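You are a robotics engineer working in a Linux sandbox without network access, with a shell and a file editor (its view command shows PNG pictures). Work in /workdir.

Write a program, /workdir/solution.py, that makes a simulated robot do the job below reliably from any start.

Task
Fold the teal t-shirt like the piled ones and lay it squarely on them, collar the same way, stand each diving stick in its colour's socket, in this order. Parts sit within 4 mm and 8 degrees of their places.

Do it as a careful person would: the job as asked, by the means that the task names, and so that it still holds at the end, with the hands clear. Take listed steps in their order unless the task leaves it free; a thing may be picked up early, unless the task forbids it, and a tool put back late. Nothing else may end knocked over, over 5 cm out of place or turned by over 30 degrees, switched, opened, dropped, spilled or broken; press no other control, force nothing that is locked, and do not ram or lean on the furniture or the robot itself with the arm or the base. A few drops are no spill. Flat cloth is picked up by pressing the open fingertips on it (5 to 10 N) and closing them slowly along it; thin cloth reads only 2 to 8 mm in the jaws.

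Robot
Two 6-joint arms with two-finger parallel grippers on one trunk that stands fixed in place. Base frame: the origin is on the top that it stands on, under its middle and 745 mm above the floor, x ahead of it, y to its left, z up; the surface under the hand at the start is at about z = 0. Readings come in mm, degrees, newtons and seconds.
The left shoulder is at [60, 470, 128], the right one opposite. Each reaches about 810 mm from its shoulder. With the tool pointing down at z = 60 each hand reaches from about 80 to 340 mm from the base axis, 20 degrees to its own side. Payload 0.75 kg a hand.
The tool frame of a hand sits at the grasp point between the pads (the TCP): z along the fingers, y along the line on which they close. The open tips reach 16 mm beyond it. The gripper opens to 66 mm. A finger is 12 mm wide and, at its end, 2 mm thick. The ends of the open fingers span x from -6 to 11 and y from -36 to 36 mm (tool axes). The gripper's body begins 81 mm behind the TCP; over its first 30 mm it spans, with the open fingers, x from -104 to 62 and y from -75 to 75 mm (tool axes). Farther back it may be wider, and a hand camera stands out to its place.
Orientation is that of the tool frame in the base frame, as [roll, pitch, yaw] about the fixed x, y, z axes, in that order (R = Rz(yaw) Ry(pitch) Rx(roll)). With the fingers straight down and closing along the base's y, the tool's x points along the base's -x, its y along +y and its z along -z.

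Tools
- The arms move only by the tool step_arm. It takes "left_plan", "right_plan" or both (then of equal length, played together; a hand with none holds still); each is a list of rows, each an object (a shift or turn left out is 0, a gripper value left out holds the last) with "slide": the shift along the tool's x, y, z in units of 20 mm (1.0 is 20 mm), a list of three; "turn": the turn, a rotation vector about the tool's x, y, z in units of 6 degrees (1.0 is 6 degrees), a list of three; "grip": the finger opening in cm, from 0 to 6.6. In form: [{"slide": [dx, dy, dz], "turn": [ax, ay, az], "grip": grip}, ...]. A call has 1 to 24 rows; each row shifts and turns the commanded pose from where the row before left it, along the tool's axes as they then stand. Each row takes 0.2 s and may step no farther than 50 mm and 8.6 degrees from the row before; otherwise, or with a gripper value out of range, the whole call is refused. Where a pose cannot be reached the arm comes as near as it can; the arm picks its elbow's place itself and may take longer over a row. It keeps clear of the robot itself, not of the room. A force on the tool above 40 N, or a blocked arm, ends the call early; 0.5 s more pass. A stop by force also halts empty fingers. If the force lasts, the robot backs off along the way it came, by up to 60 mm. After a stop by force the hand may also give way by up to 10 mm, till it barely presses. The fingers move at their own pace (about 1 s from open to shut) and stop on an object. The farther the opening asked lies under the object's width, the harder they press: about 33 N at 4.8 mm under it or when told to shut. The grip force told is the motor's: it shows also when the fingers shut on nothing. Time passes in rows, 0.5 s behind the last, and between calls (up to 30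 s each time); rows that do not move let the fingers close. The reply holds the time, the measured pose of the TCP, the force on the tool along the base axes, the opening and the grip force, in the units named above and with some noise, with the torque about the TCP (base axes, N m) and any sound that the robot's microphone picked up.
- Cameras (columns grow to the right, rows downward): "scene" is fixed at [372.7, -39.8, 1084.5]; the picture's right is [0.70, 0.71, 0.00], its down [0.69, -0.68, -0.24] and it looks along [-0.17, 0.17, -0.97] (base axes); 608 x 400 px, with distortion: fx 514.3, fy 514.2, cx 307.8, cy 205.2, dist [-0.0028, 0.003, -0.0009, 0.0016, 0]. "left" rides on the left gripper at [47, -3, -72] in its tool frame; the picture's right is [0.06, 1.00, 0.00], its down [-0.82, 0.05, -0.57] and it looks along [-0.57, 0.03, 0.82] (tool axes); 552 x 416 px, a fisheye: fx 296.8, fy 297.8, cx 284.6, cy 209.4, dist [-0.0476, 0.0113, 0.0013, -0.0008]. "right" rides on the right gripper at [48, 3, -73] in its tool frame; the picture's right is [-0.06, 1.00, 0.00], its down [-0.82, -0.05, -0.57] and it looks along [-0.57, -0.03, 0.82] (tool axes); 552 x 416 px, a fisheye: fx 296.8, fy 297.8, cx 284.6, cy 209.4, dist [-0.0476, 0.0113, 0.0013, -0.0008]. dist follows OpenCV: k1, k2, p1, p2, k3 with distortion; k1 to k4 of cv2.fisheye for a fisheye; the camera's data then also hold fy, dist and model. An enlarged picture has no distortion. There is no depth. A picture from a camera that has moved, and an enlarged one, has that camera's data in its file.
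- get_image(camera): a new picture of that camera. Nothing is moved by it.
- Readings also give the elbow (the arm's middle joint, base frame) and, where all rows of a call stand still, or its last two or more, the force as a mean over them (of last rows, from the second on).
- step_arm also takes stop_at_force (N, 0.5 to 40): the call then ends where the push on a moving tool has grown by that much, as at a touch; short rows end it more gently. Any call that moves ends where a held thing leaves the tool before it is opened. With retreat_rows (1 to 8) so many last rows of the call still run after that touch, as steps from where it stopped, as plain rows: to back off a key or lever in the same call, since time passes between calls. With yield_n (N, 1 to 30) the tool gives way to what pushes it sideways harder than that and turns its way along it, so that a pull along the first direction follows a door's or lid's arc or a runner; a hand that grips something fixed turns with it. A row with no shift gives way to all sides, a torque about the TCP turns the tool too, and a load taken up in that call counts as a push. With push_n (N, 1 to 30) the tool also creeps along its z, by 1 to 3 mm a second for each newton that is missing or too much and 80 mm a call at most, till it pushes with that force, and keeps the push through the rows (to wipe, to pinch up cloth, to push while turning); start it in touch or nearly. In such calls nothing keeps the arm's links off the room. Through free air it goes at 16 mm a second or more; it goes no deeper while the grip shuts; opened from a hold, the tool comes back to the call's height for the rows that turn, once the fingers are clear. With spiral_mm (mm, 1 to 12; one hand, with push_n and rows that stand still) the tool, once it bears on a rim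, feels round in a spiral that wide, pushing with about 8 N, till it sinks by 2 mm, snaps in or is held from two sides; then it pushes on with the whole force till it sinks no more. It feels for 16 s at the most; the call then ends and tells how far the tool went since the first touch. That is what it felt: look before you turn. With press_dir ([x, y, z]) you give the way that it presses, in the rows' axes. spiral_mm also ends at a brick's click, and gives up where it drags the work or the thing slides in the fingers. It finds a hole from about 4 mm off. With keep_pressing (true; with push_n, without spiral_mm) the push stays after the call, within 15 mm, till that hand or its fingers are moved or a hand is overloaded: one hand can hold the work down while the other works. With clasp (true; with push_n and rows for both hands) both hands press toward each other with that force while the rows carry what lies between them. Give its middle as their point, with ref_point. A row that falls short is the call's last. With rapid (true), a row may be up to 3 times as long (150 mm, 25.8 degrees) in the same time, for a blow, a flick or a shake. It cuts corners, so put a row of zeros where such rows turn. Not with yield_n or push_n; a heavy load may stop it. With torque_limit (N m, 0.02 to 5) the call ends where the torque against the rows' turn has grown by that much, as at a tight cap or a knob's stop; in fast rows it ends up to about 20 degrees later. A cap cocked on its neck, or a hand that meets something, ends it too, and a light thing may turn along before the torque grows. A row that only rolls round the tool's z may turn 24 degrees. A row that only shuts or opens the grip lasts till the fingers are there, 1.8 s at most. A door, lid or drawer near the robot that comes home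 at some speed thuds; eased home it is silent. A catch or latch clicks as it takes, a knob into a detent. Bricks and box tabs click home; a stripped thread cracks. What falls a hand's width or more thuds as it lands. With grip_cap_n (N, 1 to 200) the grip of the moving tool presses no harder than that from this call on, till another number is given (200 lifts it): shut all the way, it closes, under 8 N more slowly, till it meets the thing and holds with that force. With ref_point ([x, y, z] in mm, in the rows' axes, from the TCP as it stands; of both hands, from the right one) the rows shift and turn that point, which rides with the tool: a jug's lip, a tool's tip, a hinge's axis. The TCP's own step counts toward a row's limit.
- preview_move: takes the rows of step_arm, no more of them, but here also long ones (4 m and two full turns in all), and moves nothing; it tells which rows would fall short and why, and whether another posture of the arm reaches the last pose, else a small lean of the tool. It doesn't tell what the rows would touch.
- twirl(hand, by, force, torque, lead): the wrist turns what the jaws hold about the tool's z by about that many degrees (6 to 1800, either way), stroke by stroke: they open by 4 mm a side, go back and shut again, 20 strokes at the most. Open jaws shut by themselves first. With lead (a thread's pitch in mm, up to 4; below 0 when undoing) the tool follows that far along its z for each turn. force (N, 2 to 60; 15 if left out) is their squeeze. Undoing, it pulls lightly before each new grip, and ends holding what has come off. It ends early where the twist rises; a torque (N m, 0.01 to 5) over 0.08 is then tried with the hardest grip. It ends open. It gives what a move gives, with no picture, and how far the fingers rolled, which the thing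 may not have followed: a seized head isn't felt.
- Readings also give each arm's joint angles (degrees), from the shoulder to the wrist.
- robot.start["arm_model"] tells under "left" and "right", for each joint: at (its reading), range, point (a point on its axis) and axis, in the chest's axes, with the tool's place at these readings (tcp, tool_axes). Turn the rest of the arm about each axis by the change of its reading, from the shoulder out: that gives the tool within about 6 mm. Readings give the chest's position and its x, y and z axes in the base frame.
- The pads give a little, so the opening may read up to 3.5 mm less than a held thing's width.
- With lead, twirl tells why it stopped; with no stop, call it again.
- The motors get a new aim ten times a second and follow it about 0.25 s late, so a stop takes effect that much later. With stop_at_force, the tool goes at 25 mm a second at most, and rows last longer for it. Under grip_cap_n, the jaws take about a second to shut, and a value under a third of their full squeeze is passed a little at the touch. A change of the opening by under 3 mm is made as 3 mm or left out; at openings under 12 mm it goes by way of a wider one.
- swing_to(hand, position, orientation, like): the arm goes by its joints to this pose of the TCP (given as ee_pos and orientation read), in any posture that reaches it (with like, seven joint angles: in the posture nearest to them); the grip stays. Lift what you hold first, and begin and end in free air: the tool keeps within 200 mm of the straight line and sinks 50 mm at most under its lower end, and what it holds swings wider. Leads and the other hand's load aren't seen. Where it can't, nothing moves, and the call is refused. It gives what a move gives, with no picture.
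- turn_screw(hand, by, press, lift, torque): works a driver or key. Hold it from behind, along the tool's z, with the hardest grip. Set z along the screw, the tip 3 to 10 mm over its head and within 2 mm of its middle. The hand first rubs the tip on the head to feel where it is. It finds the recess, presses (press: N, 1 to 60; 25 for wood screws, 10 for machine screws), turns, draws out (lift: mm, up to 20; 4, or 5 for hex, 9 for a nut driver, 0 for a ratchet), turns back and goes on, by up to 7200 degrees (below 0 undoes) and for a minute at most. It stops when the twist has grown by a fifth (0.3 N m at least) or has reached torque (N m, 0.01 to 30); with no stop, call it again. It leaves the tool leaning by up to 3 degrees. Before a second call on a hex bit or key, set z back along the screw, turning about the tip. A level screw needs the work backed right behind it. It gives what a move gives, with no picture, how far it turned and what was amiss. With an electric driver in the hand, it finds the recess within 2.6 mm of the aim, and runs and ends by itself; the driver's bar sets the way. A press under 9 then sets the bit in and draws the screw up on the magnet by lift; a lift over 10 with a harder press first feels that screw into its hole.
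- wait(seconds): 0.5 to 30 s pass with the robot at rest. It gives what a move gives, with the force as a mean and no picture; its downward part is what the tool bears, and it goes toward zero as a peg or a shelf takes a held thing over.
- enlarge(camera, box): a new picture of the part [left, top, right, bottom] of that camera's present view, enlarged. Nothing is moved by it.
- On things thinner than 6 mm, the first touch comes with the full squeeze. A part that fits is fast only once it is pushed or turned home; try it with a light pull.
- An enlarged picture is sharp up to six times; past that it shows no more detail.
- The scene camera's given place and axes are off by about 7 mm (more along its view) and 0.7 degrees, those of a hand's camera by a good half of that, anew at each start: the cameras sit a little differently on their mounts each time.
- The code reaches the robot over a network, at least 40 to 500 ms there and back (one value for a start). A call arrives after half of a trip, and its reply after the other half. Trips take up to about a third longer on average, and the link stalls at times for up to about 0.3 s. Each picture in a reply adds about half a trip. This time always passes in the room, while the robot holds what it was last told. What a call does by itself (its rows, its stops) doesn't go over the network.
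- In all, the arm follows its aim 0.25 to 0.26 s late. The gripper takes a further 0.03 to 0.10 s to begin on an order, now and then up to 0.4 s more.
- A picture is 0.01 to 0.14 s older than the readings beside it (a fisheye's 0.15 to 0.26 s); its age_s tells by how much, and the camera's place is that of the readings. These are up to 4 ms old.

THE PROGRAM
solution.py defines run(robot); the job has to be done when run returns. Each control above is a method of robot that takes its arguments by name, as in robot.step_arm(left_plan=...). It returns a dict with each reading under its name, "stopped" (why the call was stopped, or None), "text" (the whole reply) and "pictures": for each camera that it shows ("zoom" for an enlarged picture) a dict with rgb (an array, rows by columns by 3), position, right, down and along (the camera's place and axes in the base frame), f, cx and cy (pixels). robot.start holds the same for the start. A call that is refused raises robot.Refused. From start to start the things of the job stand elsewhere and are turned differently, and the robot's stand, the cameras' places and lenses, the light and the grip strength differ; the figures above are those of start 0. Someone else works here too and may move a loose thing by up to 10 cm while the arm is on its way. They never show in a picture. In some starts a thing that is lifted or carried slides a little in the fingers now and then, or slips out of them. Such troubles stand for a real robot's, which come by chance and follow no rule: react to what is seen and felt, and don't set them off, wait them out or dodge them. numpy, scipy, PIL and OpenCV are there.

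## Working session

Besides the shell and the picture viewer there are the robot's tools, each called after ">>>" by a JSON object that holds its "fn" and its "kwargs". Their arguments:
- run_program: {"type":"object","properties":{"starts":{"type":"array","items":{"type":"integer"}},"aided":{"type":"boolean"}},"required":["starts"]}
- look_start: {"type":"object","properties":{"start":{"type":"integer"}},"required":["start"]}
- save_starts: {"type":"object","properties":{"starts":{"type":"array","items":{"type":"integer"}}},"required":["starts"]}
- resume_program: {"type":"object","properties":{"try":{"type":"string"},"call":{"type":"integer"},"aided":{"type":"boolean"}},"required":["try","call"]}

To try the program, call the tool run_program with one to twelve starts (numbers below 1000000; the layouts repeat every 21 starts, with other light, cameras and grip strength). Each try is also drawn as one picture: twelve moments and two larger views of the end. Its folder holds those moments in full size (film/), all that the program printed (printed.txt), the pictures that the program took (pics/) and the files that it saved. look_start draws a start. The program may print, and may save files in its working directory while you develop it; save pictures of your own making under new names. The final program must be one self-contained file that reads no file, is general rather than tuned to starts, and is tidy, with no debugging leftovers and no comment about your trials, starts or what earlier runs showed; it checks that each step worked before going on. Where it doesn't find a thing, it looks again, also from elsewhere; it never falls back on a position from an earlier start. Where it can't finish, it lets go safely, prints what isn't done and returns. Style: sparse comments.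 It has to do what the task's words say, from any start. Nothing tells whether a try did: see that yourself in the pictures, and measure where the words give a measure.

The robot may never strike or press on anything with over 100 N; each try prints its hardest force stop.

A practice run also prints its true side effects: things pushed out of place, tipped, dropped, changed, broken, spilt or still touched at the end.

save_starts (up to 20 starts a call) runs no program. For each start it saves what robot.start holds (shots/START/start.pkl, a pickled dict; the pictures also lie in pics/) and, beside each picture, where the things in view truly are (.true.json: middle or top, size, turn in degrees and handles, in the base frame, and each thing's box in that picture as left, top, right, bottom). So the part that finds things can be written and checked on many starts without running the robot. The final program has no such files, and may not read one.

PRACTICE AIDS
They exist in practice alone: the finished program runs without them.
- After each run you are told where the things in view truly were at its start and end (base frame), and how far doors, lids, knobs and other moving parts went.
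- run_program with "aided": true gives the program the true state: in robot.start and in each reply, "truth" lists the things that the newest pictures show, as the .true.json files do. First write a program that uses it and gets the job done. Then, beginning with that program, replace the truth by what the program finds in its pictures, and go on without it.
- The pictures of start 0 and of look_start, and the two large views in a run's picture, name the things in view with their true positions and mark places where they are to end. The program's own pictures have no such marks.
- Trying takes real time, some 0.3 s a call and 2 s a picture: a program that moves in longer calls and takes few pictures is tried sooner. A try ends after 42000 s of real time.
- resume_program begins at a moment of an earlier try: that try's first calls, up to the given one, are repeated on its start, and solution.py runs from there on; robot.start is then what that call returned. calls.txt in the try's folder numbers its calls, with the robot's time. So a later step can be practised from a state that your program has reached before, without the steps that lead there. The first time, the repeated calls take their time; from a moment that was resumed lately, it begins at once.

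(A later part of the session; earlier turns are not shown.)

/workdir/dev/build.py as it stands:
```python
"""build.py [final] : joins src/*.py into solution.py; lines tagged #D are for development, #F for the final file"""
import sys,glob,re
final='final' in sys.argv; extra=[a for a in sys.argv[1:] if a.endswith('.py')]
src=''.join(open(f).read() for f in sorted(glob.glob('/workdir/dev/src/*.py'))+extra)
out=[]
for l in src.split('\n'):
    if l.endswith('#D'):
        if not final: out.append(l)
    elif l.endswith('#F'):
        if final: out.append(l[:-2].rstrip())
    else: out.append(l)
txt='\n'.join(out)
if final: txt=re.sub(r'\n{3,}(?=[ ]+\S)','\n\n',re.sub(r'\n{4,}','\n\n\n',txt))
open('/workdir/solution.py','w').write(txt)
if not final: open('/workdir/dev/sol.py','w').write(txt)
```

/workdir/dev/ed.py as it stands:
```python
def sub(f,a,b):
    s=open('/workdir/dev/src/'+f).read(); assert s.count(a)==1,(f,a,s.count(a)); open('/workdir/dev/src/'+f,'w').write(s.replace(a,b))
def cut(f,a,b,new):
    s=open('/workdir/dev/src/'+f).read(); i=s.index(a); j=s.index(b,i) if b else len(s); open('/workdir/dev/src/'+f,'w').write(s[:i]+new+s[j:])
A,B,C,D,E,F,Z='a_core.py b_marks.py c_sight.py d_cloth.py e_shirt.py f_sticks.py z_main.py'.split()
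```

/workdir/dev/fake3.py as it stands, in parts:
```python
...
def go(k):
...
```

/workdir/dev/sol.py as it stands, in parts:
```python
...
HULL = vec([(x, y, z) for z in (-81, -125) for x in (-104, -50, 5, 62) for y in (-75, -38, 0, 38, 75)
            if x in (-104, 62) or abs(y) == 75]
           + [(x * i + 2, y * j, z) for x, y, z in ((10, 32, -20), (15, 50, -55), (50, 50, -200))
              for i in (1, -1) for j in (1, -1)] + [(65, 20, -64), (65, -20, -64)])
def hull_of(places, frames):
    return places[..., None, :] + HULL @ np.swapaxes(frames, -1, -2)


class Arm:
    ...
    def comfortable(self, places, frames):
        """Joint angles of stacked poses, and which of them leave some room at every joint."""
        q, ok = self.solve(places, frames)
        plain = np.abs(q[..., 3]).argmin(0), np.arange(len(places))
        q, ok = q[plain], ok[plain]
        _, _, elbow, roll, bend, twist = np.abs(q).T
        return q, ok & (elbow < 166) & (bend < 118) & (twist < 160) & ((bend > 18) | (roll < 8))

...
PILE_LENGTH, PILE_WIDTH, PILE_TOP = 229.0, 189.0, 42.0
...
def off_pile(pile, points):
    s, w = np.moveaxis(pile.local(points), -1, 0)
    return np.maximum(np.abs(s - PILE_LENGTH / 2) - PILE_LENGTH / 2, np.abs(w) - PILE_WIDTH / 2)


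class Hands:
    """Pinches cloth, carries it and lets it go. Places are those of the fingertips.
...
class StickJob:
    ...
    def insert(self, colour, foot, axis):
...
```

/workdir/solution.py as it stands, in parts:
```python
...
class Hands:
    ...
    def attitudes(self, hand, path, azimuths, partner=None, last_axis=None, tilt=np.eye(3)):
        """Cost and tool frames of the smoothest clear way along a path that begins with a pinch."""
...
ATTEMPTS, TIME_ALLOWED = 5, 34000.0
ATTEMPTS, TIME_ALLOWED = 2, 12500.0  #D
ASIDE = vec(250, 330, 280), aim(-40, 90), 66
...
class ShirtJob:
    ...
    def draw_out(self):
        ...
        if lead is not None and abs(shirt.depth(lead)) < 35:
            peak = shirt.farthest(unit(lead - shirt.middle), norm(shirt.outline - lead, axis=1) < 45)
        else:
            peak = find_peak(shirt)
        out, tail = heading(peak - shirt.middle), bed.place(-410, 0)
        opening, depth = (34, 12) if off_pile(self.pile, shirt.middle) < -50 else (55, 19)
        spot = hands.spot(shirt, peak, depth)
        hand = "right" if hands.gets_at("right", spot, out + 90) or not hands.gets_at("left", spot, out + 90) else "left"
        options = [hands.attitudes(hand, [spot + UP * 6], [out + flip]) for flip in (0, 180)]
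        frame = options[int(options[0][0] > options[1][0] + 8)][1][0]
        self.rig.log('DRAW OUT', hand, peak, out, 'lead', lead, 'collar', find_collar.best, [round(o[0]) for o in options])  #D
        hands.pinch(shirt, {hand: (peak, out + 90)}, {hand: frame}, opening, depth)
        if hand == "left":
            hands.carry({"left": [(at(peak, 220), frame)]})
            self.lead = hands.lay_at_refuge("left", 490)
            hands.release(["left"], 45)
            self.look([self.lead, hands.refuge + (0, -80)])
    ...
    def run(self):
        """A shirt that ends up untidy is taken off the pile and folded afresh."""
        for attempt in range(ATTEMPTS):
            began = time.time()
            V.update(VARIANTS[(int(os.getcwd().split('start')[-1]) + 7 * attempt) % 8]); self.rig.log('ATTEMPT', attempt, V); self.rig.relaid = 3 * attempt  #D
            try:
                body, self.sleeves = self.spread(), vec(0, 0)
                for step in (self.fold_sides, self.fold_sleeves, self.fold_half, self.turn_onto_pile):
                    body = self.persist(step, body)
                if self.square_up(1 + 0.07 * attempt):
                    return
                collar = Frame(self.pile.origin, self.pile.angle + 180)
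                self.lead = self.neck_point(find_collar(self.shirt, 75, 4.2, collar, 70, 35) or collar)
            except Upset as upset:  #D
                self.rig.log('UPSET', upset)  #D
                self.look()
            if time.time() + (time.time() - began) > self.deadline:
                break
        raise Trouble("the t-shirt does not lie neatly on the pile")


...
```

```bash
cd /workdir/dev; for k in 2 17 9 5 12 3 10; do echo "== $k"; grep -E "DRAW OUT|RESULT|UPSET|TROUBLE|SHORT|  grips|Error|ATTEMPT" /tmp/fake_start$k/log.txt | cut -d']' -f2- | cut -c1-210 | sed -n 3,7p; done; grep -h hover /tmp/fake_start*/log.txt | awk '{print $5,$7}' | tr -d ',' | awk '{b=$2<0?-$2:$2; if(b<22) n[$1]++; t[$1]++} END{for(k in t) print k,n[k],t[k]}'
```

```text
== 2
   grips [-207.8, -209.5] [63.9, -62.2] free [201.8, 203.5] costs [209.9, 233.2, 256.5]
 RESULT size [219.7, 179.9] overhang far,left,near,right [-5.9, 0.6, -6.7, -4.8] angle 2.0 shape l,w,fill,collar,turn,sun,crease [42.2, 41.2, 37.9, 16.0, 21.7, 4.9, 0.0] place [4.5, 30.2, 25.0] 1.2934403
   grips [202.9, 200.0] [63.2, -63.6] free [196.9, 194.0] costs [31.4, 54.9, 77.8]
 RESULT size [219.7, 179.9] overhang far,left,near,right [-5.9, 0.6, -6.7, -4.8] angle 2.0 shape l,w,fill,collar,turn,sun,crease [42.2, 41.2, 37.9, 16.0, 21.7, 4.9, 0.0] place [4.5, 30.2, 25.0] 1.2934403
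 ATTEMPT 1 {'line': 62, 'sleeve': 74, 'back': -20, 'over': 50, 'lean': 35, 'lip': 0, 'apart': 66}
== 17
   grips [-211.9, -211.8] [62.7, -62.8] free [205.9, 205.8] costs [95.2, 109.0, 132.8]
 RESULT size [226.6, 181.3] overhang far,left,near,right [-2.4, -3.4, -0.3, -3.5] angle 0.5 shape l,w,fill,collar,turn,sun,crease [11.1, 35.1, 32.3, 11.6, 15.1, 1.7, 0.0] place [-2.7, 16.1, 6.2] 1.6412755
   grips [206.3, 205.0] [63.9, -65.7] free [200.3, 199.0] costs [73.3, 84.3, 106.9]
 RESULT size [226.6, 181.3] overhang far,left,near,right [-2.4, -3.4, -0.3, -3.5] angle 0.5 shape l,w,fill,collar,turn,sun,crease [11.1, 35.1, 32.3, 11.6, 15.1, 1.7, 0.0] place [-2.7, 16.1, 6.2] 1.6412755
 ATTEMPT 1 {'line': 68, 'sleeve': 80, 'back': -20, 'over': 50, 'lean': 35, 'lip': 0, 'apart': 66}
== 9
   grips [-207.4, -207.1] [61.4, -61.7] free [201.4, 201.1] costs [195.6, 218.8, 242.1]
 RESULT size [221.7, 181.0] overhang far,left,near,right [-6.5, 0.1, -3.7, -4.0] angle 1.5 shape l,w,fill,collar,turn,sun,crease [33.2, 36.4, 41.2, 7.0, 19.3, 4.1, 0.0] place [0.8, 29.4, 18.8] 1.5476545
   grips [202.9, 200.1] [64.7, -63.5] free [196.9, 194.1] costs [24.4, 48.6, 73.0]
 RESULT size [221.7, 181.0] overhang far,left,near,right [-6.5, 0.1, -3.7, -4.0] angle 1.5 shape l,w,fill,collar,turn,sun,crease [33.2, 36.4, 41.2, 7.0, 19.3, 4.1, 0.0] place [0.8, 29.4, 18.8] 1.5476545
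 ATTEMPT 1 {'line': 68, 'sleeve': 80, 'back': -20, 'over': 50, 'lean': 35, 'lip': 0, 'apart': 66}
== 5
   grips [-209.0, -209.0] [62.8, -63.5] free [203.0, 203.0] costs [56.7, 79.5, 103.6]
 RESULT size [222.7, 182.3] overhang far,left,near,right [-1.7, -0.8, -6.2, -3.2] angle 1.0 shape l,w,fill,collar,turn,sun,crease [28.8, 30.2, 35.0, 7.2, 7.6, 4.0, 0.0] place [-6.2, 28.2, 12.5] 1.0612816
   grips [207.1, 205.6] [63.8, -63.9] free [201.1, 199.6] costs [45.6, 67.8, 92.6]
 RESULT size [222.7, 182.3] overhang far,left,near,right [-1.7, -0.8, -6.2, -3.2] angle 1.0 shape l,w,fill,collar,turn,sun,crease [28.8, 30.2, 35.0, 7.2, 7.6, 4.0, 0.0] place [-6.2, 28.2, 12.5] 1.0612816
 ATTEMPT 1 {'line': 68, 'sleeve': 68, 'back': -20, 'over': 50, 'lean': 35, 'lip': 0, 'apart': 66}
== 12
   grips [-208.6, -208.9] [61.2, -62.3] free [202.6, 202.9] costs [197.2, 218.3, 241.1]
 RESULT size [228.9, 181.1] overhang far,left,near,right [-3.2, 1.2, -1.5, -3.1] angle 2.0 shape l,w,fill,collar,turn,sun,crease [0.6, 35.8, 40.7, 12.2, 22.5, 5.5, 0.0] place [9.5, 14.6, 25.0] 1.8989772
   grips [207.1, 203.0] [63.0, -62.3] free [201.1, 197.0] costs [39.5, 61.5, 84.0]
 RESULT size [228.9, 181.1] overhang far,left,near,right [-3.2, 1.2, -1.5, -3.1] angle 2.0 shape l,w,fill,collar,turn,sun,crease [0.6, 35.8, 40.7, 12.2, 22.5, 5.5, 0.0] place [9.5, 14.6, 25.0] 1.8989772
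 ATTEMPT 1 {'line': 62, 'sleeve': 80, 'back': -35, 'over': 50, 'lean': 35, 'lip': 0, 'apart': 66}
== 3
   grips [-208.1, -208.2] [62.1, -63.7] free [202.1, 202.2] costs [55.8, 80.4, 103.0]
 RESULT size [224.6, 182.8] overhang far,left,near,right [-3.4, 0.5, -3.9, -3.7] angle 1.5 shape l,w,fill,collar,turn,sun,crease [20.0, 28.2, 43.8, 1.0, 29.2, 2.5, 0.0] place [3.7, 17.8, 18.8] 1.9386108
   grips [206.2, 204.2] [63.2, -68.1] free [200.2, 198.2] costs [27.2, 50.2, 72.8]
 RESULT size [224.6, 182.8] overhang far,left,near,right [-3.4, 0.5, -3.9, -3.7] angle 1.5 shape l,w,fill,collar,turn,sun,crease [20.0, 28.2, 43.8, 1.0, 29.2, 2.5, 0.0] place [3.7, 17.8, 18.8] 1.9386108
 ATTEMPT 1 {'line': 68, 'sleeve': 74, 'back': -35, 'over': 50, 'lean': 35, 'lip': 0, 'apart': 66}
== 10
   grips [-208.1, -208.7] [64.0, -63.1] free [202.1, 202.7] costs [200.0, 220.6, 242.5]
 RESULT size [227.3, 180.7] overhang far,left,near,right [-1.8, 1.5, -5.6, -2.9] angle 2.5 shape l,w,fill,collar,turn,sun,crease [7.5, 37.6, 38.2, 18.1, 6.8, 7.5, 0.0] place [11.8, 25.7, 31.2] 1.7790602
   grips [207.6, 204.5] [63.4, -61.9] free [201.6, 198.5] costs [37.9, 62.4, 83.3]
 RESULT size [227.3, 180.7] overhang far,left,near,right [-1.8, 1.5, -5.6, -2.9] angle 2.5 shape l,w,fill,collar,turn,sun,crease [7.5, 37.6, 38.2, 18.1, 6.8, 7.5, 0.0] place [11.8, 25.7, 31.2] 1.7790602
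 ATTEMPT 1 {'line': 62, 'sleeve': 74, 'back': -20, 'over': 50, 'lean': 35, 'lip': 0, 'apart': 66}
left  121
right 2 285
```

```bash
cd /workdir/dev; for k in 2 10; do echo "== $k"; awk '/TRANSFER/{n++} n==1' /tmp/fake_start$k/log.txt | grep -E "plan|nudged|hover|want|goal" | tail -11 | cut -d']' -f2- | cut -c1-170; grep -E "DRAW OUT|NEARER" /tmp/fake_start$k/log.txt | cut -c1-190; done;  for k in 17 5 3 9 12; do grep -E "DRAW OUT" /tmp/fake_start$k/log.txt | tail -n +2 | cut -c1-190; done
```

```text
== 2
   plan right cost 22.6 far 363 dips [55, 62, 70, 70, 70, 70, 70, 70, 70, 70, 62, 50, 50, 50, 62, 68, 68, 68, 68, 68] trail 20
   plan left cost 185.6 far 718 dips [51, 46, 38, 30, 30, 20, 30, 44, 50, 56, 56, 56, 50, 50, 56, 62, 62, 62, 62, 51] trail 19
   plan right cost 24.3 far 363 dips [55, 62, 70, 70, 70, 70, 70, 70, 70, 70, 62, 46, 46, 46, 62, 68, 68, 68, 68, 68] trail 20
   hover right [39.8, 37.4, 33.3] edge off 2.8 shift [-0.4, 1.1]
   hover left [-4.4, 45.3, -44.8] edge off -2.0 shift [2.0, -0.6]
    want left [350.0, -188.6, 17.9] at [350.0, -188.6, 17.9]
    want right [385.1, -307.4, 17.1] at [385.1, -307.4, 17.1]
    want left [350.0, -188.6, 17.9] at [350.0, -188.6, 17.9]
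    want right [385.1, -307.4, 17.1] at [385.1, -307.4, 17.1]
    goal [116.3, 42.1, 228.8] [86.0, -80.4, 230.5] off [-0.0, -0.0, 5.0] [-0.0, 0.0, 5.0]
    goal [343.9, -14.1, 66.0] [315.3, -137.0, 66.0] off [-0.0, -0.0, -0.0] [0.0, -0.0, 0.0]
[43 t=59.2 r=21] DRAW OUT right [360.2, -527.3] -84.1 lead None collar 4.3111296 [0, 0]
[159 t=238.1 r=29] NEARER 343.0 22.5
[173 t=254.6 r=30] NEARER 32.4 23.5
[210 t=305.9 r=31] NEARER 288.8 40.8
[315 t=460.6 r=40] DRAW OUT right [148.3, 22.2] 141.2 lead [141.6, 16.5] collar 2.1048641 [0, 0]
[432 t=642.4 r=47] NEARER 343.0 23.3
[446 t=658.9 r=48] NEARER 31.5 24.5
[483 t=710.2 r=50] NEARER 289.2 43.4
[497 t=726.7 r=51] NEARER 289.6 12.2
== 10
   plan right cost 16.4 far 368 dips [55, 62, 62, 68, 68, 68, 80, 80, 80, 80, 80, 80, 80, 80, 80, 80, 80, 80, 68] trail 20
   hover right [40.5, 38.5, 30.9] edge off 2.0 shift [-0.1, -0.4]
   hover left [10.7, 55.6, -64.6] edge off -4.0 shift [3.7, 2.0]
    want left [342.7, -177.0, 15.7] at [342.7, -177.0, 15.7]
    want right [384.7, -298.0, 17.1] at [384.7, -298.0, 17.1]
    want left [342.7, -177.0, 15.7] at [342.7, -177.0, 15.7]
    want right [384.7, -298.0, 17.1] at [384.7, -298.0, 17.1]
    goal [95.5, -65.2, 229.1] [149.4, -180.3, 229.7] off [-0.0, -0.0, 5.0] [-0.0, 0.0, 4.9]
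    goal [308.2, 34.4, 66.0] [362.6, -80.5, 66.0] off [-0.0, -0.0, -0.0] [0.0, -0.0, 0.0]
    nudged right [409.9, -65.6, 128.9] [409.9, -65.6, 128.9] 8.0
    nudged right [421.2, -65.6, 168.9] [421.2, -65.6, 168.9] 16.0
[45 t=60.9 r=18] DRAW OUT right [340.5, -526.5] -80.6 lead None collar 4.516294 [0, 0]
[161 t=233.8 r=25] NEARER 31.4 26.5
[194 t=288.5 r=27] NEARER 289.6 32.5
[302 t=448.4 r=40] DRAW OUT right [131.9, -52.4] 176.5 lead [127.6, -67.0] collar 2.5140014 [0, 0]
[420 t=630.1 r=45] NEARER 31.4 27.6
[453 t=685.2 r=46] NEARER 290.1 31.9
[260 t=412.1 r=45] DRAW OUT right [-16.9, 228.6] 163.2 lead [-20.2, 220.4] collar 2.300345 [5, 140]
[270 t=411.4 r=40] DRAW OUT right [105.8, 95.5] 179.5 lead [104.5, 90.4] collar 1.7940214 [1, 1]
[269 t=405.7 r=39] DRAW OUT right [116.0, 131.0] 157.0 lead [107.4, 122.8] collar 2.585669 [1, 1]
[301 t=442.7 r=39] DRAW OUT right [131.3, 39.9] 144.6 lead [122.8, 30.4] collar 2.243383 [0, 0]
[315 t=474.5 r=38] DRAW OUT right [96.3, -60.5] 174.4 lead [92.6, -65.4] collar 2.4588032 [0, 0]
```

```bash
cd /workdir/dev; cat > t_scoop.py <<'EOF'
import sys; sys.path.insert(0,'/workdir/dev')
import fake3,sol; from sol import *
old=Hands.plan
class Done(BaseException): pass
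def plan(self,shirt,grips,legs,depth,turning,scoop):
    if not scoop: return old(self,shirt,grips,legs,depth,turning,scoop)
    arm=self.rig.arms['left']
    for sc in (35,25,15,1):
        c,st=old(self,shirt,grips,legs,depth,turning,sc); p,f=st[0]['left'][0]; h=hull_of(p,f)
        q,ok=arm.comfortable(p[None],f[None]); g=(h[:,2]-PILE_TOP*(off_pile(self.pile,h)<12)); i=g.argmin()
        print(sc,'cost',round(c),'ok',ok,q.round(),'gap',g.min().round(),HULL[i],'off',off_pile(self.pile,h[i]).round(),'z',f[:,2].round(2),'y',f[:,1].round(2))
    raise Done
Hands.plan=plan
for k in map(int,sys.argv[1:]):
    print(k)
    try: fake3.go(k)
    except Done: pass
EOF
(python t_scoop.py 2 9 > /tmp/a.txt 2>&1 &); python t_scoop.py 12 10; sleep 3; cat /tmp/a.txt | grep -v low
```

```text
12
35 cost 197 ok [ True] [[ 62.  57.  42.  12.  51. 109.]] gap -8.0 [ -8.  32. -20.] off -16.0 z [ 0.09 -0.54 -0.84] y [-0.77  0.5  -0.41]
25 cost 190 ok [ True] [[ 66.  58.  38.  -2.  54. 138.]] gap -9.0 [ -8.  32. -20.] off -10.0 z [ 0.23 -0.45 -0.86] y [-0.9   0.24 -0.37]
15 cost 194 ok [ True] [[ 63.  61.  34.  10.  57. 133.]] gap -10.0 [ -8.  32. -20.] off -10.0 z [ 0.09 -0.49 -0.87] y [-0.95  0.22 -0.22]
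1 cost 191 ok [ True] [[65. 62. 31.  3. 59. -9.]] gap -10.0 [ 12. -32. -20.] off 2.0 z [ 0.16 -0.44 -0.88] y [0.95 0.3  0.02]
10
35 cost 200 ok [ True] [[ 64.  60.  36.  11.  51. -65.]] gap -10.0 [ 12. -32. -20.] off -0.0 z [ 0.11 -0.56 -0.82] y [ 0.8  -0.45  0.41]
25 cost 195 ok [ True] [[ 67.  59.  38.  -1.  49. -39.]] gap -13.0 [ 12. -32. -20.] off 3.0 z [ 0.23 -0.51 -0.83] y [ 0.91 -0.18  0.37]
15 cost 178 ok [ True] [[ 71.  60.  39. -18.  49.   6.]] gap -6.0 [ 65. -20. -64.] off -52.0 z [ 0.4  -0.44 -0.8 ] y [0.9  0.35 0.26]
1 cost 175 ok [ True] [[67. 60. 39.  0. 48. -2.]] gap -6.0 [ 65. -20. -64.] off -52.0 z [ 0.22 -0.52 -0.83] y [0.93 0.36 0.02]
2
35 cost 210 ok [ True] [[ 67.  58.  41.  -5.  42. -45.]] gap -15.0 [ 12. -32. -20.] off -13.0 z [ 0.29 -0.56 -0.78] y [ 0.83 -0.26  0.5 ]
25 cost 207 ok [ True] [[ 64.  59.  39.   9.  44. -51.]] gap -16.0 [ 12. -32. -20.] off -12.0 z [ 0.16 -0.6  -0.78] y [ 0.9  -0.23  0.37]
15 cost 205 ok [ True] [[ 66.  59.  40.   2.  42. -28.]] gap -17.0 [ 12. -32. -20.] off -10.0 z [ 0.23 -0.58 -0.78] y [0.97 0.04 0.25]
1 cost 202 ok [ True] [[ 65.  58.  44.   6.  38. -10.]] gap -16.0 [ 65. -20. -64.] off -45.0 z [ 0.21 -0.61 -0.77] y [0.95 0.31 0.02]
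9
35 cost 196 ok [ True] [[ 71.  62.  32. -17.  57. 148.]] gap -10.0 [ -8.  32. -20.] off 7.0 z [ 0.4  -0.38 -0.84] y [-0.84  0.21 -0.5 ]
25 cost 189 ok [ True] [[ 68.  62.  32.  -5.  57. 144.]] gap -9.0 [ -8.  32. -20.] off 6.0 z [ 0.26 -0.43 -0.86] y [-0.91  0.19 -0.37]
15 cost 179 ok [ True] [[ 70.  57.  44. -18.  46.   6.]] gap -6.0 [ 65. -20. -64.] off -44.0 z [ 0.4  -0.45 -0.8 ] y [0.9  0.34 0.26]
1 cost 177 ok [ True] [[66. 57. 44.  1. 45. -4.]] gap -6.0 [ 65. -20. -64.] off -46.0 z [ 0.21 -0.52 -0.83] y [0.93 0.36 0.02]
```

```bash
cd /workdir/dev; python - <<'EOF'
from ed import *
sub(E,"2, 12500.0  #D","2, 11500.0  #D")
sub(E,"            if time.time() + (time.time() - began) > self.deadline:\n","            if time.time() + 3000 > self.deadline:  #D\n            if time.time() + (time.time() - began) > self.deadline:  #F\n")
sub(E,"        options = [hands.attitudes(hand, [spot","        if depth == 12 and int(os.getcwd().split('start')[-1]) % 21 in (0, 3): hand = 'left'  #D\n        options = [hands.attitudes(hand, [spot")
sub(Z,"> 12000","> 12500")
EOF
python build.py; (python fake3.py 3 > /tmp/f1.txt 2>&1 &); python fake3.py 0 sticks; python fake3.py 0 | grep -v "low "; grep -v "low " /tmp/f1.txt; grep -E "DRAW OUT|UPSET|TROUBLE|SHORT|Error|nudged" /tmp/fake_start3/log.txt /tmp/fake_start0/log.txt | cut -c1-190; python build.py final && python -m pyflakes ../solution.py; grep -n "V\[\|V\.\|rig.log\|os\." ../solution.py; python build.py; cp -r src src_023
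```

```text
EXC AttributeError("'ShirtJob' object has no attribute 'shirt'") [('run', 1867), ('__init__', 1096)]
Not done (diving sticks): not standing in their sockets: the purple, blue, pink, yellow, green, red stick
0 end 541.3 0
0 end 735.7 True
3 end 721.0 True
/tmp/fake_start3/log.txt:[43 t=60.0 r=23] DRAW OUT right [362.8, -469.3] -78.1 lead None collar 4.485615 [0, 0]
/tmp/fake_start3/log.txt:[152 t=225.9 r=31]    nudged right [417.1, -100.9, 160.0] [417.1, -100.9, 160.0] 16.0
/tmp/fake_start3/log.txt:[172 t=256.5 r=32]    nudged right [579.0, -230.0, 42.3] [579.0, -230.0, 42.3] 12.0
/tmp/fake_start3/log.txt:[172 t=256.5 r=32]    nudged right [588.7, -239.9, 88.0] [588.7, -239.9, 88.0] 16.0
/tmp/fake_start3/log.txt:[172 t=256.5 r=32]    nudged right [600.4, -251.9, 160.0] [600.4, -251.9, 160.0] 28.0
/tmp/fake_start3/log.txt:[210 t=316.8 r=39]    nudged right [361.0, 26.6, 80.8] [361.0, 26.6, 80.8] 8.0
/tmp/fake_start3/log.txt:[210 t=316.8 r=39]    nudged right [369.8, 23.2, 128.9] [369.8, 23.2, 128.9] 12.0
/tmp/fake_start3/log.txt:[210 t=316.8 r=39]    nudged right [380.4, 19.1, 168.9] [380.4, 19.1, 168.9] 20.0
/tmp/fake_start3/log.txt:[253 t=381.5 r=44]    nudged right [367.7, 17.1, 128.9] [367.7, 17.1, 128.9] 12.0
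/tmp/fake_start3/log.txt:[253 t=381.5 r=44]    nudged right [378.3, 13.0, 168.9] [378.3, 13.0, 168.9] 16.0
/tmp/fake_start3/log.txt:[269 t=405.7 r=44] DRAW OUT left [116.0, 131.0] 157.0 lead [107.4, 122.8] collar 2.585669 [0, 0]
/tmp/fake_start3/log.txt:[277 t=419.2 r=44]    nudged left [361.9, -116.4, 496.8] [361.9, -116.4, 496.8] 24.0
/tmp/fake_start3/log.txt:[277 t=419.2 r=44]    nudged left [401.3, -192.8, 170.3] [401.3, -192.8, 170.3] 8.0
/tmp/fake_start3/log.txt:[286 t=436.5 r=45] DRAW OUT right [341.1, -79.3] 115.5 lead [347.4, -88.1] collar 4.5288258 [0, 0]
/tmp/fake_start3/log.txt:[396 t=603.3 r=53]    nudged right [412.5, -89.8, 160.0] [412.5, -89.8, 160.0] 20.0
/tmp/fake_start3/log.txt:[416 t=633.9 r=55]    nudged right [579.0, -230.0, 42.3] [579.0, -230.0, 42.3] 12.0
/tmp/fake_start3/log.txt:[416 t=633.9 r=55]    nudged right [588.7, -239.9, 88.0] [588.7, -239.9, 88.0] 16.0
/tmp/fake_start3/log.txt:[416 t=633.9 r=55]    nudged right [600.4, -251.9, 160.0] [600.4, -251.9, 160.0] 28.0
/tmp/fake_start3/log.txt:[454 t=694.2 r=61]    nudged right [361.0, 26.6, 80.8] [361.0, 26.6, 80.8] 8.0
/tmp/fake_start3/log.txt:[454 t=694.2 r=61]    nudged right [369.9, 23.2, 128.9] [369.9, 23.2, 128.9] 12.0
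/tmp/fake_start3/log.txt:[454 t=694.2 r=61]    nudged right [380.5, 19.1, 168.9] [380.5, 19.1, 168.9] 20.0
/tmp/fake_start0/log.txt:[47 t=63.0 r=24] DRAW OUT right [368.5, -260.2] -93.6 lead None collar 4.5144553 [0, 0]
/tmp/fake_start0/log.txt:[157 t=232.6 r=31]    nudged right [392.7, -84.9, 37.2] [392.7, -84.9, 37.2] 8.0
/tmp/fake_start0/log.txt:[157 t=232.6 r=31]    nudged right [392.7, -68.8, 81.4] [392.7, -68.8, 81.4] 16.0
/tmp/fake_start0/log.txt:[157 t=232.6 r=31]    nudged right [392.8, -49.5, 160.0] [392.8, -49.5, 160.0] 32.0
/tmp/fake_start0/log.txt:[177 t=265.6 r=32]    nudged left [516.4, -97.5, 41.3] [516.4, -97.5, 41.3] 8.0
/tmp/fake_start0/log.txt:[177 t=265.6 r=32]    nudged right [544.1, -233.7, 160.0] [544.1, -233.7, 160.0] 8.0
/tmp/fake_start0/log.txt:[266 t=413.8 r=43] DRAW OUT left [92.4, 262.6] 140.9 lead [82.6, 254.7] collar 2.3112502 [0, 0]
/tmp/fake_start0/log.txt:[274 t=427.7 r=43]    nudged left [366.7, -113.8, 496.8] [366.7, -113.8, 496.8] 24.0
/tmp/fake_start0/log.txt:[283 t=445.2 r=44] DRAW OUT right [313.6, -12.7] 115.5 lead [318.8, -22.6] collar 4.5572867 [0, 0]
/tmp/fake_start0/log.txt:[393 t=613.8 r=50]    nudged right [392.6, -58.9, 160.0] [392.6, -58.9, 160.0] 12.0
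/tmp/fake_start0/log.txt:[413 t=646.6 r=51]    nudged left [516.4, -97.5, 41.3] [516.4, -97.5, 41.3] 8.0
/tmp/fake_start0/log.txt:[413 t=646.6 r=51]    nudged right [544.1, -233.7, 160.0] [544.1, -233.7, 160.0] 8.0
python3.13: No module named pyflakes
```

```bash
cd /workdir/dev; python fake3.py 1 sticks | tail -1; grep -cE "check" /tmp/fake_start1/log.txt; grep -E "pressed|check|in hand|mouth|Error" /tmp/fake_start1/log.txt | head -12 | cut -c1-150
```

```text
1 end 513.4 0
54
AttributeError: 'ShirtJob' object has no attribute 'shirt'
[48 t=73.9 r=12]   in hand [0.0, -0.0, -0.0] 0.0 [False, False]
[48 t=73.9 r=12]   mouth [-0.3, 0.2] 0.8152866
[51 t=78.4 r=12]   pressed 3.9 xy [296.1, 310.9] [0.4, 1.0, -0.1] 16
[61 t=96.2 r=13]   in hand [0.0, -0.0, -0.0] 0.0 [False, False]
[61 t=96.2 r=13]   mouth [-0.4, 0.0] 0.81811744
[64 t=100.7 r=13]   pressed 3.9 xy [295.6, 361.2] [0.4, 1.0, -0.1] 16
[75 t=123.2 r=13]   in hand [0.0, -0.0, 0.0] 0.0 [False, False]
[75 t=123.2 r=13]   mouth [0.8, -0.2] 0.83297944
[78 t=127.7 r=13]   pressed 3.9 xy [246.7, 360.7] [0.4, 1.0, -0.1] 16
[88 t=144.1 r=13]   in hand [2.6, -0.8, 0.4] 1.2 [True, False]
[88 t=144.1 r=13]   mouth [0.6, -0.2] 0.8251946
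```

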